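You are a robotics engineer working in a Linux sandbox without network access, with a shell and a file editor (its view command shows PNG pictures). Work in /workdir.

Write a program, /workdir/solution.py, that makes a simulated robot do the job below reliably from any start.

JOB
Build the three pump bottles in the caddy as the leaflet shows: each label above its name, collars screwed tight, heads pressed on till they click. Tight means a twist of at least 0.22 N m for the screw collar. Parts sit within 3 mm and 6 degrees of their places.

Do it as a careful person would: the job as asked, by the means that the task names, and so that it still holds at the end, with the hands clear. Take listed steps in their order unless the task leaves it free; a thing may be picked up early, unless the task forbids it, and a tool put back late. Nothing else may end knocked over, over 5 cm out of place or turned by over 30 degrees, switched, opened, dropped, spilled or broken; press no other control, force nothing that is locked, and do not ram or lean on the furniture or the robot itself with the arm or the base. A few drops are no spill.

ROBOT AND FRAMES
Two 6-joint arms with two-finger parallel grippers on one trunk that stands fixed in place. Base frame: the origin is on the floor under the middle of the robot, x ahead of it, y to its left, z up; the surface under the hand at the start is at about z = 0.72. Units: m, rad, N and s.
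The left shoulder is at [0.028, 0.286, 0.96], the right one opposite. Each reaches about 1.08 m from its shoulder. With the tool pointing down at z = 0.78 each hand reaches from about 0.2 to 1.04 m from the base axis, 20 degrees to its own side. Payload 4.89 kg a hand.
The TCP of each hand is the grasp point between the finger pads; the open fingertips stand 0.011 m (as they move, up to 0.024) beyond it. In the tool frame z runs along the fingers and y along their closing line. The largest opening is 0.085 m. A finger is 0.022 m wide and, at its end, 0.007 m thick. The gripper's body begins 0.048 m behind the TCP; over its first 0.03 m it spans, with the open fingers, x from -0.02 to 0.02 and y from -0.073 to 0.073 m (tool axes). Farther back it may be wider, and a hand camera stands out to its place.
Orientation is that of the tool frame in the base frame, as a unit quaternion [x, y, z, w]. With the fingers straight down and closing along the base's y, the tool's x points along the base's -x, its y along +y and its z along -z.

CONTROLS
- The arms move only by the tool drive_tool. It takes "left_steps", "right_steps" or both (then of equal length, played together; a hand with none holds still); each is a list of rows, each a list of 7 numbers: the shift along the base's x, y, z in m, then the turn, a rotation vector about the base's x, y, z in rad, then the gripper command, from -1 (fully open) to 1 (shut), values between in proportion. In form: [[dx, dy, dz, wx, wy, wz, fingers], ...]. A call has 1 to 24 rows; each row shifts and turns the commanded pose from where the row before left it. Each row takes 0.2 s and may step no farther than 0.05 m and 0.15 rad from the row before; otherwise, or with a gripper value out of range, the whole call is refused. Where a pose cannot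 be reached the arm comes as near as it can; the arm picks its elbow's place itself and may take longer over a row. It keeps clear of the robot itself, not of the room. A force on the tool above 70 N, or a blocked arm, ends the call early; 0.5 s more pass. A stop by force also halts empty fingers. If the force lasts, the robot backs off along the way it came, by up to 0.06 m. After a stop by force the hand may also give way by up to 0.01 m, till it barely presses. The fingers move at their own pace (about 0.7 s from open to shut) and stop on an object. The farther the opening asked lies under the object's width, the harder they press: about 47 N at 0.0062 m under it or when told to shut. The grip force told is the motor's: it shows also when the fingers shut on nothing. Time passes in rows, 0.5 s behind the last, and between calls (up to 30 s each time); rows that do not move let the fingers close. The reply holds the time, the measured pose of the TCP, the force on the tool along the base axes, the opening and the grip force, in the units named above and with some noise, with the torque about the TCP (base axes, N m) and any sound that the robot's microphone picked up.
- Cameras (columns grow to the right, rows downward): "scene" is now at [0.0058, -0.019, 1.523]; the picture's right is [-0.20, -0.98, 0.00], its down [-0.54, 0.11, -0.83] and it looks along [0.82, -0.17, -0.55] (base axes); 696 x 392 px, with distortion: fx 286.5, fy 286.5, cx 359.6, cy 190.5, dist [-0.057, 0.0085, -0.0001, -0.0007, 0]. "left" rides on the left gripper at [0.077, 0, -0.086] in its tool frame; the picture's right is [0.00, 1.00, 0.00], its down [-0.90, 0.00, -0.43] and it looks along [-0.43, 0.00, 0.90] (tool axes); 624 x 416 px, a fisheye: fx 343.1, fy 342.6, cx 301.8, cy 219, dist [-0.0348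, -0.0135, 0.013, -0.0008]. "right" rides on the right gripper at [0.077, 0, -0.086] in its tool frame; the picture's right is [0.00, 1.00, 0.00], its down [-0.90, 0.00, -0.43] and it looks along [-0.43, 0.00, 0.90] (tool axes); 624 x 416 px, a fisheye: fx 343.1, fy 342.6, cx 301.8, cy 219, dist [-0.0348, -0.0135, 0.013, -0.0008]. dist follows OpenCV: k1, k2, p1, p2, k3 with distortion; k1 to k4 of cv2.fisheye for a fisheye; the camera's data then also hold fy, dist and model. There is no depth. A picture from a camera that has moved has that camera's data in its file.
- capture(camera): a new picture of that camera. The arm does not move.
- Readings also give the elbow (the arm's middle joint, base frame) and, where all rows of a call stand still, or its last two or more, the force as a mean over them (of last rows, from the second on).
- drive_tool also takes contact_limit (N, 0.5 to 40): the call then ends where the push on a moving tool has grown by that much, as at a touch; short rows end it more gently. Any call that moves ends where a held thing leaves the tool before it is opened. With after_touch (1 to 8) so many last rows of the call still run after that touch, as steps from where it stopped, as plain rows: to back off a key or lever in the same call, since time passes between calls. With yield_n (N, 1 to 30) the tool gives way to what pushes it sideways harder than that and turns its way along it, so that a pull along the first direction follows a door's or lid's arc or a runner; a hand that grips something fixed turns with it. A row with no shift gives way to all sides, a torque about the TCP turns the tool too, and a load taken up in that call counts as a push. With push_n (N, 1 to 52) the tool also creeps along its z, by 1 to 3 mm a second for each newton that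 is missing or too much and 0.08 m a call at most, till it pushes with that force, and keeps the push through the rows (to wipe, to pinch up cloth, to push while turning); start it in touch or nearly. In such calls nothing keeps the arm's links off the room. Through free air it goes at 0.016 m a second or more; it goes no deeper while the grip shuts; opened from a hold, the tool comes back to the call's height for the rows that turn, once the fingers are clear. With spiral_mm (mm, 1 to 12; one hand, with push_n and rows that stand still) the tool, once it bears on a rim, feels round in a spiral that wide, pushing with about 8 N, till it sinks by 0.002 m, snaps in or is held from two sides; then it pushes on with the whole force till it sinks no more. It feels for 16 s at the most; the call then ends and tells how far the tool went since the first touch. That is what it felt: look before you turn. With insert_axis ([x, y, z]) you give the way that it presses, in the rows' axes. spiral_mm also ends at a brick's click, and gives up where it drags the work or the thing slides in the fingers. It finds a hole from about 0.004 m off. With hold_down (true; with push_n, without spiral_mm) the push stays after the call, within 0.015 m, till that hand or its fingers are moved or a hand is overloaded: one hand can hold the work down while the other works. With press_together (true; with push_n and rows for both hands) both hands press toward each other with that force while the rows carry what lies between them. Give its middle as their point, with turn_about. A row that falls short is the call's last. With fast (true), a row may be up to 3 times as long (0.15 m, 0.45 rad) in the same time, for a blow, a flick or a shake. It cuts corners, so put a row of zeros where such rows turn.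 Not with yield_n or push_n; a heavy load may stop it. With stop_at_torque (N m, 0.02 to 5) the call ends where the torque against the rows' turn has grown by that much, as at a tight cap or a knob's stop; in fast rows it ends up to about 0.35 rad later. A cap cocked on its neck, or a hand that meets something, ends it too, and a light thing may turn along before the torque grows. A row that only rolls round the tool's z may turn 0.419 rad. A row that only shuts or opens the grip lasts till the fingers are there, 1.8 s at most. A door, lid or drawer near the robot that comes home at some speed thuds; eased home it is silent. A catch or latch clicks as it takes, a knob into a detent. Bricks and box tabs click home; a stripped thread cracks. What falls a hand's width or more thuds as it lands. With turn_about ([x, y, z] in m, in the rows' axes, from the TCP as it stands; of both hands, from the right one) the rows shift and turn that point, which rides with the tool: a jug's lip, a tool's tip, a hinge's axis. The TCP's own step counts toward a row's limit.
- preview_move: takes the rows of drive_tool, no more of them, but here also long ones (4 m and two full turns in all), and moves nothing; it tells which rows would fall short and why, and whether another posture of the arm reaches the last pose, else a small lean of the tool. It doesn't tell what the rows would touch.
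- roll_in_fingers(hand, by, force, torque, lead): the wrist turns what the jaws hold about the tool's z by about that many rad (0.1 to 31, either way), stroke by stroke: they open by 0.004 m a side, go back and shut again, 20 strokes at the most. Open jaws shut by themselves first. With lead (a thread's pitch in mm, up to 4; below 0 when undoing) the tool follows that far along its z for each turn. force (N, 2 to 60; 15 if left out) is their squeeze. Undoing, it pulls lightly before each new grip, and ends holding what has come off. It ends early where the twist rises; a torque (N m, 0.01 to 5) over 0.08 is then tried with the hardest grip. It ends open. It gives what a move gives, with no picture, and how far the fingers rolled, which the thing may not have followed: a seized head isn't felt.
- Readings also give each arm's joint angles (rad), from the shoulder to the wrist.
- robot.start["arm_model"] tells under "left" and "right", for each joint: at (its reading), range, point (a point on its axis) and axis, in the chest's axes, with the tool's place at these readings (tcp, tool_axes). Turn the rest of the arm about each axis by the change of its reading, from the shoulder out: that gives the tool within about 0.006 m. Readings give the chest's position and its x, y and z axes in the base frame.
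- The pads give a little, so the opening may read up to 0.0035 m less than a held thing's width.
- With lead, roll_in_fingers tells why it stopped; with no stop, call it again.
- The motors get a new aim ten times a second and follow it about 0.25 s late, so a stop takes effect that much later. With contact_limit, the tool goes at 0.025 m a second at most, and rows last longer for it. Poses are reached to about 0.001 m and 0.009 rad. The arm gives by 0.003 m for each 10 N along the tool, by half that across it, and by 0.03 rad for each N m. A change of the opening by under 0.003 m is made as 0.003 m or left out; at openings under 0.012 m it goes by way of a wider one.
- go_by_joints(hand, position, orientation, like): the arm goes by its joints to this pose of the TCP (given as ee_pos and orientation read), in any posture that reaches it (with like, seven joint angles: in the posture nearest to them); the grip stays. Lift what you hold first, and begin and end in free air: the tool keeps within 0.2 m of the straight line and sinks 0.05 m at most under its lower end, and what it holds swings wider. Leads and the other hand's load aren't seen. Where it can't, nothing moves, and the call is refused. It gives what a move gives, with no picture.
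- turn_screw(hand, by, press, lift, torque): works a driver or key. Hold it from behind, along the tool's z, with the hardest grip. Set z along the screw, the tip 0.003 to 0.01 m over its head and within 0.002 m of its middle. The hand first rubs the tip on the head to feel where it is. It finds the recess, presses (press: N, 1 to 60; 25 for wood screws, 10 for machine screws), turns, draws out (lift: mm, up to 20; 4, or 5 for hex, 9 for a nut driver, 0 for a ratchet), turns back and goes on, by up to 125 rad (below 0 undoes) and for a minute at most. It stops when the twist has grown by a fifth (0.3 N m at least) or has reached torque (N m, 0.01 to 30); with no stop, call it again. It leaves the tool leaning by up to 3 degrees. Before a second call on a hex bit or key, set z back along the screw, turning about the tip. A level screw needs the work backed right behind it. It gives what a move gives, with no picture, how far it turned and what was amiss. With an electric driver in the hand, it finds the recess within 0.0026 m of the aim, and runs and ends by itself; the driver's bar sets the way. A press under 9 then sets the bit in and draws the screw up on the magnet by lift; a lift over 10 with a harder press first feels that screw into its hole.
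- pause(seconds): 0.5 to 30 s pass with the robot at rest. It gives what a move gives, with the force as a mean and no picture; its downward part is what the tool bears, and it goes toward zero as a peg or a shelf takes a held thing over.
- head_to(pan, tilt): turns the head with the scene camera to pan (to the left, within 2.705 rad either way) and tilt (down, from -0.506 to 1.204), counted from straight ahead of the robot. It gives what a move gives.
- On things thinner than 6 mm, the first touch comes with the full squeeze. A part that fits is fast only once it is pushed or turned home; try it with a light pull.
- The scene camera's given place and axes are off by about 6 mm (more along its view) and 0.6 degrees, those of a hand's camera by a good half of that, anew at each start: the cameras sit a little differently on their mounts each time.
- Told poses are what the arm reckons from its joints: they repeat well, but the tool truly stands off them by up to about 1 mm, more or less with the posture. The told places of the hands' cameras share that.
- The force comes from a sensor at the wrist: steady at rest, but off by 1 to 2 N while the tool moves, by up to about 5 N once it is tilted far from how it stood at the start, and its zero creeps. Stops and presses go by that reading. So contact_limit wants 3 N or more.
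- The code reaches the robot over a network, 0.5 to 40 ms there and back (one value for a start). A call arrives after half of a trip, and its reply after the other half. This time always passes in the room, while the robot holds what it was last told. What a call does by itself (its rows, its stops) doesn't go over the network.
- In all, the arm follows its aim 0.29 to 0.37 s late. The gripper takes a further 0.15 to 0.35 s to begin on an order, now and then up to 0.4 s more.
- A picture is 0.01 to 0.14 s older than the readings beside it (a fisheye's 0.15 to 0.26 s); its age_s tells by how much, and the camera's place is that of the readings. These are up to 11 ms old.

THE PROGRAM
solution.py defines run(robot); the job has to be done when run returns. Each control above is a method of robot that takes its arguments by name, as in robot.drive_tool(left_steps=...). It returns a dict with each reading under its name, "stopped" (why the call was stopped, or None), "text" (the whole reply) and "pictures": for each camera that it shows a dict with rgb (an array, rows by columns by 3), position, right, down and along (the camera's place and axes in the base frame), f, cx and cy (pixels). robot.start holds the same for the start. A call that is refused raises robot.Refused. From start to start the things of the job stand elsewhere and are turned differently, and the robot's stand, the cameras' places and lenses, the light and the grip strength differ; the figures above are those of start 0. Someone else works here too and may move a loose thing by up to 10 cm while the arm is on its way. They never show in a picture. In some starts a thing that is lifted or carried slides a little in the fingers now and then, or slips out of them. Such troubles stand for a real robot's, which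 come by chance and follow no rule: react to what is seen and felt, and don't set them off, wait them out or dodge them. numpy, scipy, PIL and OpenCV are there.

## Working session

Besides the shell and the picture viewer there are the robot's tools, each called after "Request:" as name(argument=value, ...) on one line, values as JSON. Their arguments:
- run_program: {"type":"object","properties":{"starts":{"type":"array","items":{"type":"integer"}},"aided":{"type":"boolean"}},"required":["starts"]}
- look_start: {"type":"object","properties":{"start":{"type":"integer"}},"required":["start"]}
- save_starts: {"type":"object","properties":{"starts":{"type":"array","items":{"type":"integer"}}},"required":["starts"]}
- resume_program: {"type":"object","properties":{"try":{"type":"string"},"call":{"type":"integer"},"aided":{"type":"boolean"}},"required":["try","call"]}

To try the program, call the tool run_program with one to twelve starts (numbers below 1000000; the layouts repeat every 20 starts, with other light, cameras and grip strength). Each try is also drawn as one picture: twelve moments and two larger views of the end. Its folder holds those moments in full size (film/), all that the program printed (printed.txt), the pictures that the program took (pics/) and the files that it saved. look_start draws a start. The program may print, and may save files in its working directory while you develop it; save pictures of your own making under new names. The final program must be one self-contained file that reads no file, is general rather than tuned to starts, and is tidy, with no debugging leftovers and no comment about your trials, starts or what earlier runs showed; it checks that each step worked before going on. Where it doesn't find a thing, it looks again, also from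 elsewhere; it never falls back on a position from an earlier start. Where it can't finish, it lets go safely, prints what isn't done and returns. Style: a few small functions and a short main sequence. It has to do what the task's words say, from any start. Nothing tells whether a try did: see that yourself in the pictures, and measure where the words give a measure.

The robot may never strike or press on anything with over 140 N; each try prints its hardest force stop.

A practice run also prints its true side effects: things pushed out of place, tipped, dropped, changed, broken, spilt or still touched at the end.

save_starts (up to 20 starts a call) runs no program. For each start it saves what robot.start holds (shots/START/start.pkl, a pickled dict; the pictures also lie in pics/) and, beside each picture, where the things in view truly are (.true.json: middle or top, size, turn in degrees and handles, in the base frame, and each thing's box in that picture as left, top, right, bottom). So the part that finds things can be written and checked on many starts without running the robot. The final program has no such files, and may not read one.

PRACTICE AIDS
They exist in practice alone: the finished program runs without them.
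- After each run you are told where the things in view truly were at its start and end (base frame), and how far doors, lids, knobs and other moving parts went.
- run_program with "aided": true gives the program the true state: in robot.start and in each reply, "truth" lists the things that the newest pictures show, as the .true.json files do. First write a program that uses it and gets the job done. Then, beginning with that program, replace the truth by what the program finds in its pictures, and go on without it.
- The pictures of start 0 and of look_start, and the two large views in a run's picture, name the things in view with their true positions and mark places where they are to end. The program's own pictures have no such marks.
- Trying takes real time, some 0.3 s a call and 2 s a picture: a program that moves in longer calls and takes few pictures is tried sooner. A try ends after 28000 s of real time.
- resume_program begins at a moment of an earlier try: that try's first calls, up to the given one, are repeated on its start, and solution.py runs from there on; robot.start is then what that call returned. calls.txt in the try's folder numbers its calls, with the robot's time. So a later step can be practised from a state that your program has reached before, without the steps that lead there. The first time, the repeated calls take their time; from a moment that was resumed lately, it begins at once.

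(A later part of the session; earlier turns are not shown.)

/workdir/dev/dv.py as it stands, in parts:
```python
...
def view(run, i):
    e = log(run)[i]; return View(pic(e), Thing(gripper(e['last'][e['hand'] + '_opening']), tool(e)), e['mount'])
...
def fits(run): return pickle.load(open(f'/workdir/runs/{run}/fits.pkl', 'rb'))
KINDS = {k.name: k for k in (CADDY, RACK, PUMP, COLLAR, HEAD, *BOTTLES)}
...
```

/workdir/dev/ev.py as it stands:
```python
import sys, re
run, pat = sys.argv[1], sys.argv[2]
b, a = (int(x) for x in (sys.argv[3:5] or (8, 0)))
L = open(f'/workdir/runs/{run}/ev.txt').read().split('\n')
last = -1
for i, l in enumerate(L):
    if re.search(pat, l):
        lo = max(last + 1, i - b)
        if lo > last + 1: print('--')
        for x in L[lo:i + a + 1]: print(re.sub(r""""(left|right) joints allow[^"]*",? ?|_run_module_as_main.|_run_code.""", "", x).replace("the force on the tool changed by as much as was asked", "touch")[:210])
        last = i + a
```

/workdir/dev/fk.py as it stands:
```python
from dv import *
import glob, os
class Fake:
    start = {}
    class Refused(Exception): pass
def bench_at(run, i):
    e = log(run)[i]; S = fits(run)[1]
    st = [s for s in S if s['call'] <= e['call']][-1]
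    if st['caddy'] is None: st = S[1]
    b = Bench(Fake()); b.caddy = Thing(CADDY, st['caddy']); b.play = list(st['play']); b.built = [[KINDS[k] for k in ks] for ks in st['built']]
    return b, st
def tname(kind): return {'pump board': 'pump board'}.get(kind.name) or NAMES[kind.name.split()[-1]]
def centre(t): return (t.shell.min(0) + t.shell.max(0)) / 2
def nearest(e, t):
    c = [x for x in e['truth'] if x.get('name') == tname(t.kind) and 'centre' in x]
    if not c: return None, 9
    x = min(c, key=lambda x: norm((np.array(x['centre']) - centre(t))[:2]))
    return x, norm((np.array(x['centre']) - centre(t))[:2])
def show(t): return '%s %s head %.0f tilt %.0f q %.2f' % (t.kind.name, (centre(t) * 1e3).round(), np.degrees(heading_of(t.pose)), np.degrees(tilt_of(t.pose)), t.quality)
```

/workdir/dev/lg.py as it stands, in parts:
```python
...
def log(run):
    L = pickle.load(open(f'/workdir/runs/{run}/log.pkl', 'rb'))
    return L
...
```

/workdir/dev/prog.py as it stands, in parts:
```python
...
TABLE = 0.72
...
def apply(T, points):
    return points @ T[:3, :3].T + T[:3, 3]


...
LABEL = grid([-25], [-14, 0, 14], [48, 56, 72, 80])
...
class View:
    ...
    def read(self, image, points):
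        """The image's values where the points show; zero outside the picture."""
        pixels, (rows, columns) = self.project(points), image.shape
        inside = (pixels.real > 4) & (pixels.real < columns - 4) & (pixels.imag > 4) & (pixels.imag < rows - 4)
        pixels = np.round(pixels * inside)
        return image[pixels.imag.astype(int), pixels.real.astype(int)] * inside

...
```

Request:
run_program(starts=[22,23,25,26,27,28,29,30,31,32,33,34], aided=true)

```text
start 22: the program ran to its end; ended at 1600 s after 854 calls; force stops 0; side effects: none; picture: runs/024_start22/film.png
truly, at the start (base frame, m): shower caddy middle [0.689, -0.129, 0.742], turned -89.0 degrees; refill bottle middle [0.741, 0.043, 0.785], turned -93.0 degrees; dip tube pump middle [0.755, -0.314, 0.805], turned -90.0 degrees; refill bottle middle [0.749, 0.187, 0.785], turned -93.0 degrees; dip tube pump middle [0.755, -0.376, 0.805], turned -90.0 degrees; refill bottle middle [0.745, 0.115, 0.785], turned -93.0 degrees; dip tube pump middle [0.755, -0.438, 0.805], turned -90.0 degrees; screw collar middle [0.654, 0.182, 0.738], turned -93.0 degrees; pump head middle [0.658, -0.314, 0.739], turned -90.0 degrees; screw collar middle [0.65, 0.121, 0.738], turned -93.0 degrees; pump head middle [0.658, -0.376, 0.739], turned -90.0 degrees; screw collar middle [0.646, 0.059, 0.738], turned -93.0 degrees; pump head middle [0.658, -0.438, 0.739], turned -90.0 degrees; pump board middle [0.71, -0.376, 0.778], turned -90.0 degrees; bottle board middle [0.7, 0.118, 0.724], turned -93.0 degrees
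truly, at the end (base frame, m): shower caddy middle [0.689, -0.129, 0.742], turned -89.0 degrees; refill bottle middle [0.689, -0.054, 0.788], turned -89.0 degrees; dip tube pump middle [0.691, -0.203, 0.813], turned -83.0 degrees; refill bottle middle [0.689, -0.129, 0.788], turned -90.0 degrees; dip tube pump middle [0.689, -0.054, 0.813], turned -92.0 degrees; refill bottle middle [0.69, -0.203, 0.788], turned -89.0 degrees; dip tube pump middle [0.689, -0.13, 0.813], turned -93.0 degrees; screw collar middle [0.69, -0.203, 0.842], turned 77.0 degrees; pump head middle [0.677, -0.13, 0.884], turned -89.0 degrees; screw collar middle [0.689, -0.054, 0.842], turned 80.0 degrees; pump head middle [0.677, -0.054, 0.884], turned -90.0 degrees; screw collar middle [0.689, -0.129, 0.842], turned 82.0 degrees; pump head middle [0.679, -0.203, 0.884], turned -89.0 degrees; pump board middle [0.71, -0.376, 0.778], turned -90.0 degrees
bring: INJECTED DROP of head at [ 0.63  -0.197  0.938]
bring: INJECTED DROP of head at [ 0.625 -0.316  0.937]
bring: the head is not where it was
teal bottle: built
purple bottle: built
orange bottle: built

start 23: the program ran to its end; ended at 917 s after 264 calls; force stops 0; side effects: none; picture: runs/024_start23/film.png
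truly, at the start (base frame, m): shower caddy middle [0.69, -0.13, 0.742], turned -90.0 degrees; refill bottle middle [0.749, 0.049, 0.785], turned -101.0 degrees; dip tube pump middle [0.755, -0.314, 0.805], turned -90.0 degrees; refill bottle middle [0.777, 0.191, 0.785], turned -101.0 degrees; dip tube pump middle [0.755, -0.376, 0.805], turned -90.0 degrees; refill bottle middle [0.763, 0.12, 0.785], turned -101.0 degrees; dip tube pump middle [0.755, -0.438, 0.805], turned -90.0 degrees; screw collar middle [0.682, 0.199, 0.738], turned -101.0 degrees; pump head middle [0.658, -0.314, 0.739], turned -90.0 degrees; screw collar middle [0.67, 0.138, 0.738], turned -101.0 degrees; pump head middle [0.658, -0.376, 0.739], turned -90.0 degrees; screw collar middle [0.658, 0.078, 0.738], turned -101.0 degrees; pump head middle [0.658, -0.438, 0.739], turned -90.0 degrees; pump board middle [0.71, -0.376, 0.778], turned -90.0 degrees; bottle board middle [0.719, 0.129, 0.724], turned -101.0 degrees
truly, at the end (base frame, m): shower caddy middle [0.69, -0.13, 0.742], turned -90.0 degrees; refill bottle middle [0.698, 0.007, 0.781], turned -90.0 degrees; dip tube pump middle [0.755, -0.314, 0.805], turned -90.0 degrees; refill bottle middle [0.777, 0.191, 0.785], turned -101.0 degrees; dip tube pump middle [0.755, -0.376, 0.805], turned -90.0 degrees; refill bottle middle [0.763, 0.12, 0.785], turned -101.0 degrees; dip tube pump middle [0.755, -0.438, 0.805], turned -90.0 degrees; screw collar middle [0.682, 0.199, 0.738], turned -101.0 degrees; pump head middle [0.658, -0.314, 0.739], turned -90.0 degrees; screw collar middle [0.67, 0.138, 0.738], turned -101.0 degrees; pump head middle [0.658, -0.376, 0.739], turned -90.0 degrees; screw collar middle [0.658, 0.078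, 0.738], turned -101.0 degrees; pump head middle [0.658, -0.438, 0.739], turned -90.0 degrees; pump board middle [0.71, -0.376, 0.778], turned -90.0 degrees
bring: INJECTED DROP of teal bottle at [0.728 0.014 0.996]
bring: no such part is seen that a hand could take
bring: no such part is seen that a hand could take
bring: no such part is seen that a hand could take
bring: no such part is seen that a hand could take
gave up after 5 tries
teal bottle: not done: teal bottle, pump, collar, head
purple bottle: not done: purple bottle, pump, collar, head
orange bottle: not done: orange bottle, pump, collar, head

start 25: the program ran to its end; ended at 3331 s after 1261 calls; force stops 0; side effects: none; picture: runs/024_start25/film.png
truly, at the start (base frame, m): shower caddy middle [0.641, -0.072, 0.742], turned -89.0 degrees; refill bottle middle [0.704, 0.094, 0.785], turned -96.0 degrees; dip tube pump middle [0.705, -0.264, 0.805], turned -90.0 degrees; refill bottle middle [0.72, 0.238, 0.785], turned -96.0 degrees; dip tube pump middle [0.705, -0.326, 0.805], turned -90.0 degrees; refill bottle middle [0.712, 0.166, 0.785], turned -96.0 degrees; dip tube pump middle [0.705, -0.388, 0.805], turned -90.0 degrees; screw collar middle [0.624, 0.237, 0.738], turned -96.0 degrees; pump head middle [0.608, -0.264, 0.739], turned -90.0 degrees; screw collar middle [0.618, 0.176, 0.738], turned -96.0 degrees; pump head middle [0.608, -0.326, 0.739], turned -90.0 degrees; screw collar middle [0.611, 0.114, 0.738], turned -96.0 degrees; pump head middle [0.608, -0.388, 0.739], turned -90.0 degrees; pump board middle [0.66, -0.326, 0.778], turned -90.0 degrees; bottle board middle [0.667, 0.17, 0.724], turned -96.0 degrees
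truly, at the end (base frame, m): shower caddy middle [0.641, -0.072, 0.742], turned -89.0 degrees; refill bottle middle [0.641, 0.003, 0.788], turned -89.0 degrees; dip tube pump middle [0.642, -0.072, 0.813], turned -88.0 degrees; refill bottle middle [0.642, -0.072, 0.788], turned 91.0 degrees; dip tube pump middle [0.64, 0.003, 0.813], turned -86.0 degrees; refill bottle middle [0.642, -0.146, 0.788], turned -89.0 degrees; dip tube pump middle [0.642, -0.146, 0.813], turned -90.0 degrees; screw collar middle [0.642, -0.072, 0.842], turned 82.0 degrees; pump head middle [0.628, 0.002, 0.884], turned -89.0 degrees; screw collar middle [0.642, -0.146, 0.842], turned 40.0 degrees; pump head middle [0.629, -0.072, 0.884], turned -89.0 degrees; screw collar middle [0.641, 0.003, 0.842], turned 71.0 degrees; pump head middle [0.697, -0.387, 0.738], turned -169.0 degrees; pump board middle [0.66, -0.326, 0.778], turned -90.0 degrees; bottle board middle [0.667, 0.17, 0.724], turned -96.0 degrees
bring: INJECTED DROP of purple bottle at [0.72  0.238 0.986]
bring: INJECTED DROP of collar at [0.617 0.177 0.9  ]
bring: INJECTED DROP of collar at [0.626 0.242 0.936]
bring: INJECTED DROP of head at [ 0.572 -0.209  0.938]
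bring: INJECTED DROP of head at [ 0.54  -0.388  0.936]
press: a bottle is not in its pocket any more
press: a bottle is not in its pocket any more
bring: no such part is seen that a hand could take
bring: no such part is seen that a hand could take
bring: no such part is seen that a hand could take
bring: no such part is seen that a hand could take
bring: no such part is seen that a hand could take
gave up after 5 tries
teal bottle: built
purple bottle: built
orange bottle: not done: head

start 26: the program ran to its end; ended at 1969 s after 529 calls; force stops 0; side effects: caddy pump2 on the floor; picture: runs/024_start26/film.png
truly, at the start (base frame, m): shower caddy middle [0.64, 0.02, 0.742], turned -90.0 degrees; refill bottle middle [0.705, 0.193, 0.785], turned -90.0 degrees; dip tube pump middle [0.705, -0.164, 0.805], turned -90.0 degrees; refill bottle middle [0.705, 0.339, 0.785], turned -90.0 degrees; dip tube pump middle [0.705, -0.226, 0.805], turned -90.0 degrees; refill bottle middle [0.705, 0.266, 0.785], turned -90.0 degrees; dip tube pump middle [0.705, -0.288, 0.805], turned -90.0 degrees; screw collar middle [0.61, 0.328, 0.738], turned -90.0 degrees; pump head middle [0.608, -0.164, 0.739], turned -90.0 degrees; screw collar middle [0.61, 0.266, 0.738], turned -90.0 degrees; pump head middle [0.608, -0.226, 0.739], turned -90.0 degrees; screw collar middle [0.61, 0.204, 0.738], turned -90.0 degrees; pump head middle [0.608, -0.288, 0.739], turned -90.0 degrees; pump board middle [0.66, -0.226, 0.778], turned -90.0 degrees; bottle board middle [0.66, 0.266, 0.724], turned -90.0 degrees; small towel middle [0.937, 0.485, 0.742], its own corners [[0.907, 0.483, 0.723], [0.821, 0.421, 0.751], [0.868, 0.446, 0.779], [1.025, 0.613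, 0.728]], 26% lying open
truly, at the end (base frame, m): shower caddy middle [0.64, 0.02, 0.742], turned -90.0 degrees; refill bottle middle [0.64, 0.094, 0.788], turned -90.0 degrees; dip tube pump middle [0.639, 0.094, 0.813], turned -91.0 degrees; refill bottle middle [0.64, 0.02, 0.788], turned -90.0 degrees; dip tube pump middle [0.64, 0.019, 0.813], turned -98.0 degrees; refill bottle middle [0.641, -0.053, 0.788], turned -90.0 degrees; screw collar middle [0.61, 0.328, 0.738], turned -90.0 degrees; pump head middle [0.608, -0.164, 0.739], turned -90.0 degrees; screw collar middle [0.61, 0.266, 0.738], turned -90.0 degrees; pump head middle [0.608, -0.226, 0.739], turned -90.0 degrees; screw collar middle [0.61, 0.204, 0.738], turned -90.0 degrees; pump head middle [0.608, -0.288, 0.739], turned -90.0 degrees; bottle board middle [0.66, 0.266, 0.724], turned -90.0 degrees; pump board middle [0.66, -0.226, 0.778], turned -90.0 degrees
bring: INJECTED DROP of teal bottle at [0.705 0.195 0.914]
bring: INJECTED DROP of pump at [ 0.706 -0.287  1.009]
bring: no such part is seen that a hand could take
bring: no such part is seen that a hand could take
bring: no such part is seen that a hand could take
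bring: no such part is seen that a hand could take
bring: no such part is seen that a hand could take
gave up after 5 tries
teal bottle: not done: collar, head
purple bottle: not done: collar, head
orange bottle: not done: pump, collar, head

start 27: the program ran to its end; ended at 2387 s after 1169 calls; force stops 0; side effects: none; picture: runs/024_start27/film.png
truly, at the start (base frame, m): shower caddy middle [0.69, 0.02, 0.742], turned -90.0 degrees; refill bottle middle [0.745, 0.195, 0.785], turned -99.0 degrees; dip tube pump middle [0.755, -0.164, 0.805], turned -90.0 degrees; refill bottle middle [0.768, 0.338, 0.785], turned -99.0 degrees; dip tube pump middle [0.755, -0.226, 0.805], turned -90.0 degrees; refill bottle middle [0.756, 0.266, 0.785], turned -99.0 degrees; dip tube pump middle [0.755, -0.288, 0.805], turned -90.0 degrees; screw collar middle [0.673, 0.343, 0.738], turned -99.0 degrees; pump head middle [0.658, -0.164, 0.739], turned -90.0 degrees; screw collar middle [0.663, 0.281, 0.738], turned -99.0 degrees; pump head middle [0.658, -0.226, 0.739], turned -90.0 degrees; screw collar middle [0.653, 0.22, 0.738], turned -99.0 degrees; pump head middle [0.658, -0.288, 0.739], turned -90.0 degrees; pump board middle [0.71, -0.226, 0.778], turned -90.0 degrees; bottle board middle [0.712, 0.273, 0.724], turned -99.0 degrees
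truly, at the end (base frame, m): shower caddy middle [0.69, 0.02, 0.742], turned -90.0 degrees; refill bottle middle [0.69, 0.095, 0.788], turned -90.0 degrees; dip tube pump middle [0.69, 0.095, 0.813], turned -107.0 degrees; refill bottle middle [0.69, 0.021, 0.788], turned -90.0 degrees; dip tube pump middle [0.69, -0.055, 0.813], turned 168.0 degrees; refill bottle middle [0.69, -0.054, 0.788], turned -90.0 degrees; dip tube pump middle [0.69, 0.021, 0.813], turned -91.0 degrees; screw collar middle [0.69, -0.054, 0.842], turned 75.0 degrees; pump head middle [0.677, -0.055, 0.884], turned -89.0 degrees; screw collar middle [0.69, 0.021, 0.842], turned 65.0 degrees; pump head middle [0.678, 0.095, 0.885], turned -91.0 degrees; screw collar middle [0.69, 0.095, 0.842], turned 75.0 degrees; pump head middle [0.678, 0.021, 0.884], turned -91.0 degrees; bottle board middle [0.712, 0.273, 0.724], turned -99.0 degrees; pump board middle [0.71, -0.226, 0.778], turned -90.0 degrees
bring: INJECTED DROP of purple bottle at [0.742 0.233 0.997]
bring: the purple bottle is not where it was
bring: INJECTED DROP of orange bottle at [0.749 0.232 0.996]
bring: INJECTED DROP of pump at [ 0.756 -0.226  0.987]
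bring: INJECTED DROP of head at [ 0.634 -0.282  0.824]
bring: INJECTED DROP of head at [ 0.613 -0.163  0.866]
bring: stopped in row 9 (right hand): the held thing left the tool; the commanded pose is now the measured one
bring: INJECTED DROP of head at [ 0.573 -0.138  0.836]
teal bottle: built
purple bottle: built
orange bottle: built

start 28: the program ran to its end; ended at 2535 s after 1138 calls; force stops 0; side effects: caddy collar0 on the floor; picture: runs/024_start28/film.png
truly, at the start (base frame, m): shower caddy middle [0.739, -0.132, 0.742], turned -90.0 degrees; refill bottle middle [0.803, 0.052, 0.785], turned -92.0 degrees; dip tube pump middle [0.805, -0.314, 0.805], turned -90.0 degrees; refill bottle middle [0.808, 0.197, 0.785], turned -92.0 degrees; dip tube pump middle [0.805, -0.376, 0.805], turned -90.0 degrees; refill bottle middle [0.805, 0.125, 0.785], turned -92.0 degrees; dip tube pump middle [0.805, -0.438, 0.805], turned -90.0 degrees; screw collar middle [0.712, 0.19, 0.738], turned -92.0 degrees; pump head middle [0.708, -0.314, 0.739], turned -90.0 degrees; screw collar middle [0.711, 0.128, 0.738], turned -92.0 degrees; pump head middle [0.708, -0.376, 0.739], turned -90.0 degrees; screw collar middle [0.709, 0.066, 0.738], turned -92.0 degrees; pump head middle [0.708, -0.438, 0.739], turned -90.0 degrees; bottle board middle [0.76, 0.126, 0.724], turned -92.0 degrees; pump board middle [0.76, -0.376, 0.778], turned -90.0 degrees
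truly, at the end (base frame, m): shower caddy middle [0.739, -0.132, 0.742], turned -90.0 degrees; refill bottle middle [0.739, -0.059, 0.788], turned -90.0 degrees; dip tube pump middle [0.739, -0.132, 0.813], turned -36.0 degrees; refill bottle middle [0.74, -0.132, 0.788], turned -90.0 degrees; dip tube pump middle [0.74, -0.206, 0.813], turned -105.0 degrees; refill bottle middle [0.741, -0.206, 0.788], turned -90.0 degrees; dip tube pump middle [0.739, -0.059, 0.813], turned -89.0 degrees; screw collar middle [0.572, 1.236, 0.009], turned -142.0 degrees; pump head middle [0.727, -0.319, 0.739], turned -96.0 degrees; screw collar middle [0.739, -0.059, 0.842], turned 83.0 degrees; pump head middle [0.72, -0.38, 0.739], turned -97.0 degrees; screw collar middle [0.74, -0.132, 0.842], turned 77.0 degrees; pump head middle [0.712, -0.442, 0.739], turned -97.0 degrees; pump board middle [0.772, -0.386, 0.778], turned -97.0 degrees
bring: the purple bottle does not go into its place
bring: the purple bottle does not go into its place
bring: the orange bottle does not go into its place
bring: INJECTED DROP of pump at [ 0.806 -0.376  1.034]
bring: INJECTED DROP of pump at [ 0.806 -0.315  0.962]
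bring: INJECTED DROP of pump at [ 0.718 -0.337  0.827]
bring: INJECTED DROP of collar at [0.691 0.19  0.828]
bring: the left hand has not closed on its part
bring: no such part is seen that a hand could take
bring: no such part is seen that a hand could take
bring: no such part is seen that a hand could take
gave up after 5 tries
teal bottle: not done: head
purple bottle: not done: head
orange bottle: not done: collar, head

start 29: the program ran to its end; ended at 3239 s after 1472 calls; force stops 0; side effects: caddy head2 on the floor; picture: runs/024_start29/film.png
truly, at the start (base frame, m): shower caddy middle [0.74, -0.13, 0.742], turned -90.0 degrees; refill bottle middle [0.805, 0.043, 0.785], turned -90.0 degrees; dip tube pump middle [0.805, -0.314, 0.805], turned -90.0 degrees; refill bottle middle [0.805, 0.189, 0.785], turned -90.0 degrees; dip tube pump middle [0.805, -0.376, 0.805], turned -90.0 degrees; refill bottle middle [0.805, 0.116, 0.785], turned -90.0 degrees; dip tube pump middle [0.805, -0.438, 0.805], turned -90.0 degrees; screw collar middle [0.71, 0.178, 0.738], turned -90.0 degrees; pump head middle [0.708, -0.314, 0.739], turned -90.0 degrees; screw collar middle [0.71, 0.116, 0.738], turned -90.0 degrees; pump head middle [0.708, -0.376, 0.739], turned -90.0 degrees; screw collar middle [0.71, 0.054, 0.738], turned -90.0 degrees; pump head middle [0.708, -0.438, 0.739], turned -90.0 degrees; bottle board middle [0.76, 0.116, 0.724], turned -90.0 degrees; pump board middle [0.76, -0.376, 0.778], turned -90.0 degrees
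truly, at the end (base frame, m): shower caddy middle [0.74, -0.13, 0.742], turned -90.0 degrees; refill bottle middle [0.741, -0.056, 0.788], turned -90.0 degrees; dip tube pump middle [0.74, -0.203, 0.813], turned -88.0 degrees; refill bottle middle [0.74, -0.13, 0.788], turned -90.0 degrees; dip tube pump middle [0.74, -0.131, 0.813], turned -93.0 degrees; refill bottle middle [0.74, -0.204, 0.788], turned -90.0 degrees; dip tube pump middle [0.74, -0.056, 0.813], turned -95.0 degrees; screw collar middle [0.74, -0.13, 0.842], turned 84.0 degrees; pump head middle [0.728, -0.131, 0.884], turned -90.0 degrees; screw collar middle [0.741, -0.056, 0.842], turned 84.0 degrees; pump head middle [0.728, -0.056, 0.884], turned -90.0 degrees; screw collar middle [0.74, -0.204, 0.842], turned 66.0 degrees; pump head middle [0.444, -0.581, 0.009], turned -40.0 degrees; pump board middle [0.76, -0.375, 0.778], turned -90.0 degrees
bring: INJECTED DROP of orange bottle at [0.727 0.01  0.999]
bring: INJECTED DROP of collar at [0.71  0.055 0.851]
bring: the collar does not go into its place
bring: INJECTED DROP of head at [ 0.67  -0.312  0.845]
bring: INJECTED DROP of head at [ 0.639 -0.436  0.938]
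bring: INJECTED DROP of head at [ 0.55  -0.197  0.938]
bring: the fingers do not get down round the head
bring: no such part is seen that a hand could take
bring: no such part is seen that a hand could take
bring: no such part is seen that a hand could take
gave up after 5 tries
teal bottle: built
purple bottle: built
orange bottle: not done: head

start 30: the program ran to its end; ended at 1929 s after 490 calls; force stops 0; side effects: none; picture: runs/024_start30/film.png
truly, at the start (base frame, m): shower caddy middle [0.687, -0.026, 0.742], turned -91.0 degrees; refill bottle middle [0.748, 0.147, 0.785], turned -87.0 degrees; dip tube pump middle [0.755, -0.214, 0.805], turned -90.0 degrees; refill bottle middle [0.74, 0.292, 0.785], turned -87.0 degrees; dip tube pump middle [0.755, -0.276, 0.805], turned -90.0 degrees; refill bottle middle [0.744, 0.22, 0.785], turned -87.0 degrees; dip tube pump middle [0.755, -0.338, 0.805], turned -90.0 degrees; screw collar middle [0.646, 0.276, 0.738], turned -87.0 degrees; pump head middle [0.658, -0.214, 0.739], turned -90.0 degrees; screw collar middle [0.649, 0.215, 0.738], turned -87.0 degrees; pump head middle [0.658, -0.276, 0.739], turned -90.0 degrees; screw collar middle [0.653, 0.153, 0.738], turned -87.0 degrees; pump head middle [0.658, -0.338, 0.739], turned -90.0 degrees; pump board middle [0.71, -0.276, 0.778], turned -90.0 degrees; bottle board middle [0.699, 0.217, 0.724], turned -87.0 degrees
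truly, at the end (base frame, m): shower caddy middle [0.687, -0.026, 0.742], turned -91.0 degrees; refill bottle middle [0.689, 0.048, 0.788], turned -91.0 degrees; dip tube pump middle [0.687, -0.026, 0.813], turned -97.0 degrees; refill bottle middle [0.687, -0.025, 0.788], turned -91.0 degrees; dip tube pump middle [0.756, -0.284, 0.844], turned 19.0 degrees; refill bottle middle [0.686, -0.099, 0.788], turned -91.0 degrees; dip tube pump middle [0.689, 0.047, 0.813], turned -98.0 degrees; screw collar middle [0.646, 0.276, 0.738], turned -87.0 degrees; pump head middle [0.679, -0.222, 0.739], turned -96.0 degrees; screw collar middle [0.649, 0.215, 0.738], turned -87.0 degrees; pump head middle [0.672, -0.284, 0.739], turned -96.0 degrees; screw collar middle [0.653, 0.153, 0.738], turned -87.0 degrees; pump head middle [0.665, -0.345, 0.739], turned -97.0 degrees; pump board middle [0.723, -0.289, 0.778], turned -96.0 degrees; bottle board middle [0.699, 0.217, 0.724], turned -87.0 degrees
bring: INJECTED DROP of pump at [ 0.755 -0.276  0.961]
bring: no such part is seen that a hand could take
bring: no such part is seen that a hand could take
bring: no such part is seen that a hand could take
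bring: no such part is seen that a hand could take
bring: no such part is seen that a hand could take
gave up after 5 tries
teal bottle: not done: collar, head
purple bottle: not done: collar, head
orange bottle: not done: pump, collar, head

start 31: the program ran to its end; ended at 1933 s after 488 calls; force stops 0; side effects: none; picture: runs/024_start31/film.png
truly, at the start (base frame, m): shower caddy middle [0.69, -0.08, 0.742], turned -90.0 degrees; refill bottle middle [0.733, 0.084, 0.785], turned -97.0 degrees; dip tube pump middle [0.755, -0.264, 0.805], turned -90.0 degrees; refill bottle middle [0.751, 0.228, 0.785], turned -97.0 degrees; dip tube pump middle [0.755, -0.326, 0.805], turned -90.0 degrees; refill bottle middle [0.742, 0.156, 0.785], turned -97.0 degrees; dip tube pump middle [0.755, -0.388, 0.805], turned -90.0 degrees; screw collar middle [0.656, 0.229, 0.738], turned -97.0 degrees; pump head middle [0.658, -0.264, 0.739], turned -90.0 degrees; screw collar middle [0.648, 0.168, 0.738], turned -97.0 degrees; pump head middle [0.658, -0.326, 0.739], turned -90.0 degrees; screw collar middle [0.64, 0.106, 0.738], turned -97.0 degrees; pump head middle [0.658, -0.388, 0.739], turned -90.0 degrees; pump board middle [0.71, -0.326, 0.778], turned -90.0 degrees; bottle board middle [0.698, 0.162, 0.724], turned -97.0 degrees
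truly, at the end (base frame, m): shower caddy middle [0.69, -0.08, 0.742], turned -90.0 degrees; refill bottle middle [0.689, -0.006, 0.788], turned -90.0 degrees; dip tube pump middle [0.689, -0.081, 0.813], turned -96.0 degrees; refill bottle middle [0.69, -0.08, 0.788], turned -90.0 degrees; dip tube pump middle [0.772, -0.348, 0.831], turned -59.0 degrees; refill bottle middle [0.689, -0.154, 0.788], turned -90.0 degrees; dip tube pump middle [0.689, -0.006, 0.813], turned -96.0 degrees; screw collar middle [0.656, 0.229, 0.738], turned -97.0 degrees; pump head middle [0.681, -0.272, 0.739], turned -97.0 degrees; screw collar middle [0.648, 0.168, 0.738], turned -97.0 degrees; pump head middle [0.673, -0.333, 0.739], turned -97.0 degrees; screw collar middle [0.64, 0.106, 0.738], turned -97.0 degrees; pump head middle [0.665, -0.395, 0.739], turned -97.0 degrees; pump board middle [0.725, -0.34, 0.778], turned -97.0 degrees
bring: INJECTED DROP of pump at [ 0.755 -0.325  0.962]
bring: no such part is seen that a hand could take
bring: no such part is seen that a hand could take
bring: no such part is seen that a hand could take
bring: no such part is seen that a hand could take
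bring: no such part is seen that a hand could take
gave up after 5 tries
teal bottle: not done: collar, head
purple bottle: not done: collar, head
orange bottle: not done: pump, collar, head

start 32: the program ran to its end; ended at 3660 s after 1632 calls; force stops 0; side effects: none; picture: runs/024_start32/film.png
truly, at the start (base frame, m): shower caddy middle [0.74, 0.07, 0.742], turned -90.0 degrees; refill bottle middle [0.801, 0.244, 0.785], turned -104.0 degrees; dip tube pump middle [0.805, -0.114, 0.805], turned -90.0 degrees; refill bottle middle [0.837, 0.384, 0.785], turned -104.0 degrees; dip tube pump middle [0.805, -0.176, 0.805], turned -90.0 degrees; refill bottle middle [0.819, 0.314, 0.785], turned -104.0 degrees; dip tube pump middle [0.805, -0.238, 0.805], turned -90.0 degrees; screw collar middle [0.742, 0.398, 0.738], turned -104.0 degrees; pump head middle [0.708, -0.114, 0.739], turned -90.0 degrees; screw collar middle [0.727, 0.337, 0.738], turned -104.0 degrees; pump head middle [0.708, -0.176, 0.739], turned -90.0 degrees; screw collar middle [0.712, 0.277, 0.738], turned -104.0 degrees; pump head middle [0.708, -0.238, 0.739], turned -90.0 degrees; pump board middle [0.76, -0.176, 0.778], turned -90.0 degrees; bottle board middle [0.775, 0.325, 0.724], turned -104.0 degrees
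truly, at the end (base frame, m): shower caddy middle [0.708, 0.079, 0.742], turned -107.0 degrees; refill bottle middle [0.731, 0.151, 0.788], turned -107.0 degrees; dip tube pump middle [0.687, 0.01, 0.813], turned 126.0 degrees; refill bottle middle [0.709, 0.08, 0.788], turned -107.0 degrees; dip tube pump middle [0.731, 0.151, 0.813], turned -109.0 degrees; refill bottle middle [0.686, 0.01, 0.788], turned -107.0 degrees; dip tube pump middle [0.709, 0.081, 0.813], turned -41.0 degrees; screw collar middle [0.709, 0.08, 0.842], turned 59.0 degrees; pump head middle [0.675, 0.013, 0.884], turned -107.0 degrees; screw collar middle [0.686, 0.01, 0.842], turned -165.0 degrees; pump head middle [0.719, 0.154, 0.884], turned -107.0 degrees; screw collar middle [0.731, 0.151, 0.842], turned 47.0 degrees; pump head middle [0.698, 0.084, 0.884], turned -106.0 degrees; bottle board middle [0.775, 0.325, 0.724], turned -104.0 degrees
bring: INJECTED DROP of pump at [ 0.802 -0.238  0.962]
bring: INJECTED DROP of pump at [ 0.791 -0.09   1.042]
bring: no such part is seen that a hand could take
bring: no such part is seen that a hand could take
bring: the caddy is not where it was
bring: INJECTED DROP of collar at [0.718 0.227 0.935]
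bring: INJECTED DROP of collar at [0.549 0.046 0.935]
bring: the collar does not go into its place
tighten: the collar is still loose
bring: INJECTED DROP of head at [ 0.665 -0.121  0.937]
bring: INJECTED DROP of head at [ 0.655 -0.082  0.937]
bring: INJECTED DROP of head at [ 0.713 -0.126  0.923]
bring: stopped in row 1 (right hand): the held thing left the tool; the commanded pose is now the measured one
teal bottle: built
purple bottle: built
orange bottle: built

start 33: the program ran to its end; ended at 961 s after 314 calls; force stops 0; side effects: none; picture: runs/024_start33/film.png
truly, at the start (base frame, m): shower caddy middle [0.74, -0.08, 0.742], turned -90.0 degrees; refill bottle middle [0.805, 0.093, 0.785], turned -90.0 degrees; dip tube pump middle [0.805, -0.264, 0.805], turned -90.0 degrees; refill bottle middle [0.805, 0.239, 0.785], turned -90.0 degrees; dip tube pump middle [0.805, -0.326, 0.805], turned -90.0 degrees; refill bottle middle [0.805, 0.166, 0.785], turned -90.0 degrees; dip tube pump middle [0.805, -0.388, 0.805], turned -90.0 degrees; screw collar middle [0.71, 0.228, 0.738], turned -90.0 degrees; pump head middle [0.708, -0.264, 0.739], turned -90.0 degrees; screw collar middle [0.71, 0.166, 0.738], turned -90.0 degrees; pump head middle [0.708, -0.326, 0.739], turned -90.0 degrees; screw collar middle [0.71, 0.104, 0.738], turned -90.0 degrees; pump head middle [0.708, -0.388, 0.739], turned -90.0 degrees; bottle board middle [0.76, 0.166, 0.724], turned -90.0 degrees; pump board middle [0.76, -0.326, 0.778], turned -90.0 degrees
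truly, at the end (base frame, m): shower caddy middle [0.74, -0.08, 0.742], turned -90.0 degrees; refill bottle middle [0.739, -0.006, 0.788], turned -90.0 degrees; dip tube pump middle [0.805, -0.264, 0.805], turned -90.0 degrees; refill bottle middle [0.914, 0.33, 0.759], turned -159.0 degrees; dip tube pump middle [0.805, -0.326, 0.805], turned -90.0 degrees; refill bottle middle [0.805, 0.166, 0.785], turned -90.0 degrees; dip tube pump middle [0.805, -0.388, 0.805], turned -90.0 degrees; screw collar middle [0.71, 0.228, 0.738], turned -90.0 degrees; pump head middle [0.708, -0.264, 0.739], turned -90.0 degrees; screw collar middle [0.71, 0.166, 0.738], turned -90.0 degrees; pump head middle [0.708, -0.326, 0.739], turned -90.0 degrees; screw collar middle [0.71, 0.104, 0.738], turned -90.0 degrees; pump head middle [0.708, -0.388, 0.739], turned -90.0 degrees; pump board middle [0.76, -0.326, 0.778], turned -90.0 degrees
bring: INJECTED DROP of purple bottle at [0.806 0.239 0.889]
bring: no such part is seen that a hand could take
bring: no such part is seen that a hand could take
bring: no such part is seen that a hand could take
bring: no such part is seen that a hand could take
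gave up after 5 tries
teal bottle: not done: pump, collar, head
purple bottle: not done: purple bottle, pump, collar, head
orange bottle: not done: orange bottle, pump, collar, head

start 34: the program ran to its end; ended at 1591 s after 453 calls; force stops 0; side effects: none; picture: runs/024_start34/film.png
truly, at the start (base frame, m): shower caddy middle [0.734, -0.03, 0.742], turned -92.0 degrees; refill bottle middle [0.805, 0.143, 0.785], turned -90.0 degrees; dip tube pump middle [0.805, -0.214, 0.805], turned -90.0 degrees; refill bottle middle [0.805, 0.289, 0.785], turned -90.0 degrees; dip tube pump middle [0.805, -0.276, 0.805], turned -90.0 degrees; refill bottle middle [0.805, 0.216, 0.785], turned -90.0 degrees; dip tube pump middle [0.805, -0.338, 0.805], turned -90.0 degrees; screw collar middle [0.71, 0.278, 0.738], turned -90.0 degrees; pump head middle [0.708, -0.214, 0.739], turned -90.0 degrees; screw collar middle [0.71, 0.216, 0.738], turned -90.0 degrees; pump head middle [0.708, -0.276, 0.739], turned -90.0 degrees; screw collar middle [0.71, 0.154, 0.738], turned -90.0 degrees; pump head middle [0.708, -0.338, 0.739], turned -90.0 degrees; bottle board middle [0.76, 0.216, 0.724], turned -90.0 degrees; pump board middle [0.76, -0.276, 0.778], turned -90.0 degrees
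truly, at the end (base frame, m): shower caddy middle [0.734, -0.03, 0.742], turned -92.0 degrees; refill bottle middle [0.736, 0.043, 0.788], turned -92.0 degrees; dip tube pump middle [0.792, -0.225, 0.844], turned 108.0 degrees; refill bottle middle [0.734, -0.03, 0.788], turned -92.0 degrees; dip tube pump middle [0.733, -0.03, 0.813], turned -92.0 degrees; refill bottle middle [0.732, -0.105, 0.788], turned -92.0 degrees; dip tube pump middle [0.736, 0.043, 0.813], turned -92.0 degrees; screw collar middle [0.71, 0.278, 0.738], turned -90.0 degrees; pump head middle [0.708, -0.214, 0.739], turned -90.0 degrees; screw collar middle [0.71, 0.216, 0.738], turned -90.0 degrees; pump head middle [0.708, -0.276, 0.739], turned -90.0 degrees; screw collar middle [0.71, 0.154, 0.738], turned -90.0 degrees; pump head middle [0.708, -0.338, 0.739], turned -90.0 degrees; pump board middle [0.76, -0.276, 0.778], turned -90.0 degrees
bring: INJECTED DROP of pump at [ 0.806 -0.214  1.042]
bring: no such part is seen that a hand could take
bring: no such part is seen that a hand could take
bring: no such part is seen that a hand could take
bring: no such part is seen that a hand could take
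gave up after 5 tries
teal bottle: not done: collar, head
purple bottle: not done: collar, head
orange bottle: not done: pump, collar, head
```

```bash
cd /workdir
for s in 25 28 29; do echo == $s; grep -E "^PLAN|TROUBLE" runs/024_start$s/ev.txt | grep -v "cost 0.[0-9] " | uniq | cut -c1-215 | sed 's/bring\/[a-z_\/]*$//' | head -22; done
```

```text
== 25
TROUBLE ('INJECTED DROP of purple bottle at [0.72  0.238 0.986]',) 
PLAN 127 purple bottle [871. 240. 745.] tilt 90 left yaw -44 lean 0.00 w 50.2 z 757.4 cost 30.9 ASIDE lean 0.00 yaw 91 -> tilt 90 0s [([0.877, 0.234, 0.745], -133.0, 90)]
PLAN 149 purple bottle [501.   6. 746.] tilt 90 left yaw 91 lean -0.65 w 50.8 z 759.6 cost 20.8 ASIDE lean 0.92 yaw -135 -> tilt 0 0s [([0.5, 0.014, 0.745], 1.0, 90)]
TROUBLE ('INJECTED DROP of collar at [0.617 0.177 0.9  ]',) 
TROUBLE ('INJECTED DROP of collar at [0.626 0.242 0.936]',) 
PLAN 553 collar [538. 260. 739.] tilt 89 left yaw 48 lean -0.65 w 33.9 z 752.6 cost 12.7 ASIDE lean 0.91 yaw -133 -> tilt 0 0s [([0.538, 0.259, 0.738], 136.0, 90)]
TROUBLE ('INJECTED DROP of head at [ 0.572 -0.209  0.938]',) 
PLAN 683 head [ 621. -264.  737.] tilt 180 right yaw 135 lean -0.65 w 24.0 z 754.5 cost 29.7 ASIDE lean 0.92 yaw -89 -> tilt 90 0s [([0.608, -0.264, 0.739], -90.0, 0)]
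TROUBLE ('INJECTED DROP of head at [ 0.54  -0.388  0.936]',) 
PLAN 778 head [ 686. -390.  741.] tilt 91 None 1s [([0.697, -0.387, 0.738], -169.0, 90)]
TROUBLE ('a bottle is not in its pocket any more',) press/stand_over/locate/settle
PLAN 857 head [ 686. -391.  741.] tilt 91 None 1s [([0.697, -0.387, 0.738], -169.0, 90)]
PLAN 865 head [ 686. -390.  741.] tilt 91 None 1s [([0.697, -0.387, 0.738], -169.0, 90)]
PLAN 873 head [ 686. -390.  741.] tilt 91 None 1s [([0.697, -0.387, 0.738], -169.0, 90)]
PLAN 891 head [ 686. -391.  741.] tilt 91 None 1s [([0.697, -0.387, 0.738], -169.0, 90)]
PLAN 899 head [ 686. -390.  741.] tilt 90 None 1s [([0.697, -0.387, 0.738], -169.0, 90)]
PLAN 907 head [ 686. -391.  742.] tilt 91 None 1s [([0.697, -0.387, 0.738], -169.0, 90)]
PLAN 917 head [ 686. -391.  741.] tilt 91 None 1s [([0.697, -0.387, 0.738], -169.0, 90)]
PLAN 927 head [ 686. -391.  741.] tilt 91 None 1s [([0.697, -0.387, 0.738], -169.0, 90)]
TROUBLE ('no such part is seen that a hand could take',) 
PLAN 941 head [ 686. -390.  741.] tilt 91 None 1s [([0.697, -0.387, 0.738], -169.0, 90)]
PLAN 949 head [ 686. -391.  741.] tilt 91 None 1s [([0.697, -0.387, 0.738], -169.0, 90)]
== 28
TROUBLE ('the purple bottle does not go into its place',) 
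TROUBLE ('the orange bottle does not go into its place',) 
TROUBLE ('INJECTED DROP of pump at [ 0.806 -0.376  1.034]',) 
TROUBLE ('INJECTED DROP of pump at [ 0.806 -0.315  0.962]',) 
PLAN 494 pump [ 772. -294.  742.] tilt 81 right yaw -21 lean 0.25 w 15.3 z 758.3 cost 28.2 ASIDE lean 0.25 yaw -89 -> tilt 81 0s [([0.742, -0.282, 0.736], -91.0, 80)]
TROUBLE ('INJECTED DROP of pump at [ 0.718 -0.337  0.827]',) 
TROUBLE ('INJECTED DROP of collar at [0.691 0.19  0.828]',) 
PLAN 894 collar [988.  80. 747.] tilt 89 left yaw 0 lean 0.45 w 18.4 z 761.7 cost 31.4 ASIDE lean 0.45 yaw 1 -> tilt 89 0s []
TROUBLE ('the left hand has not closed on its part',) 
TROUBLE ('no such part is seen that a hand could take',) 
PLAN 1025 collar [998.  81. 744.] tilt 91 None 4s []
PLAN 1036 collar [998.  81. 744.] tilt 91 None 4s []
PLAN 1048 collar [999.  81. 743.] tilt 91 None 4s []
PLAN 1057 collar [1002.   81.  747.] tilt 92 None 4s []
TROUBLE ('no such part is seen that a hand could take',) 
TROUBLE ('gave up after 5 tries',) 
== 29
TROUBLE ('INJECTED DROP of orange bottle at [0.727 0.01  0.999]',) 
PLAN 195 orange bottle [801. 137. 753.] tilt 90 left yaw 53 lean 0.00 w 50.3 z 764.7 cost 31.1 ASIDE lean 0.00 yaw 90 -> tilt 90 2s [([0.806, 0.143, 0.754], 143.0, 90)]
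PLAN 220 orange bottle [598. -50. 746.] tilt 89 left yaw 90 lean -0.65 w 51.0 z 760.3 cost 20.8 ASIDE lean 0.91 yaw -136 -> tilt 0 0s [([0.599, -0.042, 0.745], -180.0, 90)]
TROUBLE ('INJECTED DROP of collar at [0.71  0.055 0.851]',) 
PLAN 639 collar [786.   4. 737.] tilt 21 left yaw -92 lean 0.25 w 33.9 z 751.0 cost 1.0 0s [([0.788, 0.004, 0.734], 99.0, 160)]
TROUBLE ('the collar does not go into its place',) 
PLAN 731 collar [785.   4. 737.] tilt 19 left yaw -92 lean 0.25 w 33.9 z 751.2 cost 1.0 0s [([0.788, 0.004, 0.734], 99.0, 161)]
PLAN 738 collar [788.   5. 734.] tilt 161 left yaw 86 lean -0.65 w 33.9 z 747.9 cost 27.3 ASIDE lean 0.92 yaw 90 -> tilt 71 0s [([0.788, 0.004, 0.734], 99.0, 161)]
PLAN 777 collar [595. -20. 731.] tilt 180 left yaw 15 lean -0.65 w 33.9 z 748.9 cost 29.8 ASIDE lean 0.92 yaw 90 -> tilt 90 0s []
PLAN 812 collar [601. -49. 741.] tilt 90 right yaw -90 lean -0.65 w 33.9 z 755.1 cost 12.8 ASIDE lean 0.93 yaw -90 -> tilt 0 1s [([0.604, -0.049, 0.737], -180.0, 90)]
PLAN 836 collar [ 597. -210.  730.] tilt 180 right yaw -30 lean -0.65 w 34.0 z 748.8 cost 29.9 ASIDE lean 0.92 yaw -90 -> tilt 90 0s [([0.6, -0.21, 0.729], 166.0, 180)]
PLAN 861 collar [ 593. -212.  737.] tilt 90 right yaw -91 lean -0.65 w 33.9 z 751.0 cost 12.8 ASIDE lean 0.93 yaw -88 -> tilt 0 0s [([0.598, -0.212, 0.738], 179.0, 90)]
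TROUBLE ('INJECTED DROP of head at [ 0.67  -0.312  0.845]',) 
TROUBLE ('INJECTED DROP of head at [ 0.639 -0.436  0.938]',) 
PLAN 1118 head [ 632. -602.  733.] tilt 180 right yaw 21 lean -0.65 w 24.0 z 749.9 cost 29.2 ASIDE lean 0.92 yaw -90 -> tilt 90 0s [([0.64, -0.592, 0.729], -23.0, 180)]
PLAN 1154 head [ 618. -212.  736.] tilt 91 right yaw -100 lean -0.65 w 23.9 z 751.4 cost 16.3 ASIDE lean 0.94 yaw 104 -> tilt 0 0s [([0.633, -0.215, 0.729], -11.0, 90)]
TROUBLE ('INJECTED DROP of head at [ 0.55  -0.197  0.938]',) 
PLAN 1223 head [ 983. -133.  736.] tilt 180 right yaw 12 lean 0.45 w 24.0 z 753.3 cost 44.0 ASIDE lean 0.45 yaw 30 -> tilt 180 0s []
TROUBLE ('the fingers do not get down round the head',) 
PLAN 1254 head [ 987. -131.  742.] tilt 180 None 1s []
PLAN 1262 head [ 988. -132.  741.] tilt 180 None 1s []
TROUBLE ('no such part is seen that a hand could take',) 
```

```bash
cd /workdir; python dev/ev.py 024_start25 "^PLAN 149" 0 48 | grep -E "fit|PLAN|PIC" | grep -v -E "locate (caddy|teal)" | cut -c1-150 | tail -18; echo; python dev/ev.py 024_start28 "TROUBLE.*purple bottle does not" 26 0 | head -30 | cut -c1-165
```

```text
PLAN 149 purple bottle [501.   6. 746.] tilt 90 left yaw 91 lean -0.65 w 50.8 z 759.6 cost 20.8 ASIDE lean 0.92 yaw -135 -> tilt 0 0s [([0.5, 0.014, 0
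154 PIC 30 bring/fetch/hover
      fit 30 relocate hover purple bottle [501.1 -42.7 745.1] yaw 91.0 tilt 89.7 q 0.71  0.4s
      fit 30 relocate hover purple bottle [499.4  54.6 745.3] yaw -88.9 tilt 90.1 q 0.59  0.3s
159 PIC 31 bring/fetch/pick
      fit 31 relocate pick purple bottle [500.7 -42.3 745.1] yaw 91.1 tilt 89.1 q 0.69  0.3s
174 PIC 32 fetch/set_aside/examine/look_at/look_at
      fit 32 identify examine purple bottle [499.6   5.7 721.8] yaw 43.2 tilt 0.1 q 0.44  3.1s
PLAN 176 purple bottle [499.   6. 770.] tilt 0 left yaw 43 lean 0.00 w 50.0 z 807.8 cost 0.2 0s [([0.5, 0.005, 0.776], 135.0, 0)]
180 PIC 33 bring/fetch/hover
      fit 33 relocate hover purple bottle [500.6   5.6 720.7] yaw 45.3 tilt 0.0 q 0.38  0.5s
      fit 33 relocate hover purple bottle [501.1   6.3 818.3] yaw 44.6 tilt 178.0 q 0.40  0.3s
184 PIC 34 bring/fetch/pick
      fit 34 relocate pick purple bottle [500.1   5.8 720.5] yaw 44.7 tilt 0.0 q 0.36  0.4s
191 PIC 35 bring/put/put/aim
      fit 35 track see_load purple bottle [642.  -71.8 909.8] yaw 1.1 tilt 0.1 q 0.39  0.1s
195 PIC 36 bring/put/put/aim
      fit 36 track see_load purple bottle [642.3 -72.  775.1] yaw 0.7 tilt 0.1 q 0.40  0.1s

--
123 178.1 put/feel/drive l 3 [0.7356, -0.1338, 0.822] 0.05 [0.0, 1.0, 1.8] -0.01 ['stopped in row 3 (left hand): touch; the commanded pose now li']
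124 179.3 put/feel/drive l 3 [0.7354, -0.1339, 0.822] 0.05 [0.4, 1.1, 1.4] -0.04 ['stopped in row 3 (left hand): touch; the commanded pose now li']
126 PIC 26 bring/put/put/aim
      fit 26 track see_load purple bottle [ 739.  -133.4  734.2] yaw 0.5 tilt 0.1 q 0.59  0.1s
      fit 26 track locate caddy [ 739.4 -132.9  721.1] yaw -0.1 tilt 0.0 q 0.59  0.1s
127 182.1 put/put/drive l 5 [0.7356, -0.1333, 0.8631] 0.05 [0.3, 0.7, -0.1] -0.04 
129 PIC 27 bring/put/put/aim
      fit 27 track see_load purple bottle [ 739.1 -132.7  775. ] yaw 0.1 tilt 0.1 q 0.60  0.1s
      fit 27 track locate caddy [ 739.3 -132.7  720.7] yaw -0.0 tilt 0.0 q 0.58  0.1s
130 186.6 put/feel/drive l 13 [0.7358, -0.1337, 0.8221] 0.05 [0.2, 0.7, 1.0] -0.02 ['stopped in row 13 (left hand): touch; the commanded pose now l']
131 187.7 put/feel/drive l 3 [0.7357, -0.1338, 0.8221] 0.05 [-0.3, 1.2, 2.1] -0.02 ['stopped in row 3 (left hand): touch; the commanded pose now li']
132 188.8 put/feel/drive l 3 [0.7354, -0.1339, 0.822] 0.05 [-0.2, 0.8, 1.3] -0.02 ['stopped in row 3 (left hand): touch; the commanded pose now li']
134 PIC 28 bring/put/put/aim
      fit 28 track see_load purple bottle [ 738.6 -132.   734.4] yaw -0.0 tilt 0.6 q 0.58  0.1s
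      fit 28 track locate caddy [ 739.3 -132.4  721.1] yaw -0.1 tilt 0.0 q 0.57  0.1s
135 191.7 put/put/drive l 5 [0.7354, -0.1336, 0.8625] 0.05 [0.2, 0.6, 0.1] -0.05 
137 PIC 29 bring/put/put/aim
      fit 29 track see_load purple bottle [ 739.1 -132.5  774.6] yaw -0.3 tilt 0.4 q 0.59  0.1s
      fit 29 track locate caddy [ 739.6 -132.7  720.6] yaw -0.1 tilt 0.0 q 0.58  0.1s
138 196.1 put/feel/drive l 13 [0.7358, -0.1339, 0.822] 0.05 [-0.1, 0.8, 1.4] -0.02 ['stopped in row 13 (left hand): touch; the commanded pose now l']
139 197.2 put/feel/drive l 3 [0.736, -0.1341, 0.822] 0.05 [-0.1, 0.6, 1.5] -0.01 ['stopped in row 3 (left hand): touch; the commanded pose now li']
140 198.5 put/feel/drive l 3 [0.7358, -0.1338, 0.822] 0.05 [-0.3, 0.7, 0.9] -0.02 ['stopped in row 3 (left hand): touch; the commanded pose now li']
142 PIC 30 bring/put/put/aim
      fit 30 track see_load purple bottle [ 738.8 -132.7  734.5] yaw 0.2 tilt 0.3 q 0.60  0.1s
      fit 30 track locate caddy [ 739.3 -132.5  721.2] yaw -0.1 tilt 0.0 q 0.57  0.1s
143 201.3 put/put/drive l 5 [0.7356, -0.1338, 0.8626] 0.05 [0.1, 0.9, -0.3] -0.04 
TROUBLE ('the purple bottle does not go into its place',) bring/put/put
--
191 282.7 put/feel/drive l 3 [0.7356, -0.1337, 0.8223] 0.05 [0.3, 0.7, 1.6] -0.04 ['stopped in row 3 (left hand): touch; the commanded pose now li']
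```

```bash
cd /workdir; export OMP_NUM_THREADS=1 OPENBLAS_NUM_THREADS=1; python dev/dv.py 0.62 4 024_start25:32:purple 024_start25:33 024_start28:$(grep -B8 "^PLAN 894" runs/024_start28/ev.txt | grep PIC | tail -1 | awk '{print $3}'):collar 024_start29:$(grep -B8 "^PLAN 1223" runs/024_start29/ev.txt | grep PIC | tail -1 | awk '{print $3}'):head 024_start23:20 024_start33:24 024_start30:48 024_start31:48; python - <<'E'
import sys; sys.path.insert(0,'/workdir/dev')
from fk import *
v=view('024_start25',32); f=[f for f in fits('024_start25')[0] if f['pic']==32][-1]; P=apply(f['pose'],LABEL)
for c in range(3): print(v.read(v.hsv[...,c],P))
from collections import defaultdict
Z=defaultdict(list)
for d in glob.glob('/workdir/runs/02[034]_*'):
    for f in fits(os.path.basename(d))[0]:
        if f['by']=='inspect' and f['q']>.4: Z[f['kind'].split()[-1], log(os.path.basename(d))[f['pic']]['tag'].split('/')[0]].append((f['pose'][2,3]-TABLE-KINDS[f['kind']].seat)*1e3)
for k,z in Z.items(): print(k,len(z),np.percentile(z,[0,5,50,95,100]))
E
```

```text
[248.47 269.19 284.66 286.28 286.06 285.   288.24 287.41 288.6  288.95 286.96 288.56]
[0.04 0.06 0.14 0.18 0.16 0.21 0.27 0.29 0.29 0.32 0.34 0.35]
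[0.34 0.34 0.35 0.34 0.31 0.32 0.32 0.32 0.31 0.31 0.32 0.32]
('bottle', 'bring') 73 [-1.01 -0.69  0.09  1.02  1.61]
('pump', 'bring') 67 [-1.13 -0.45 -0.06  0.74  1.21]
('collar', 'bring') 56 [7.51 7.58 8.05 8.71 9.09]
('collar', 'tighten') 56 [-0.62 -0.02  0.45  1.06  1.65]
('head', 'bring') 48 [-0.11  0.17  0.89  5.13  5.46]
('head', 'point_spout') 57 [-0.31 -0.09  0.55  1.67  2.76]
```

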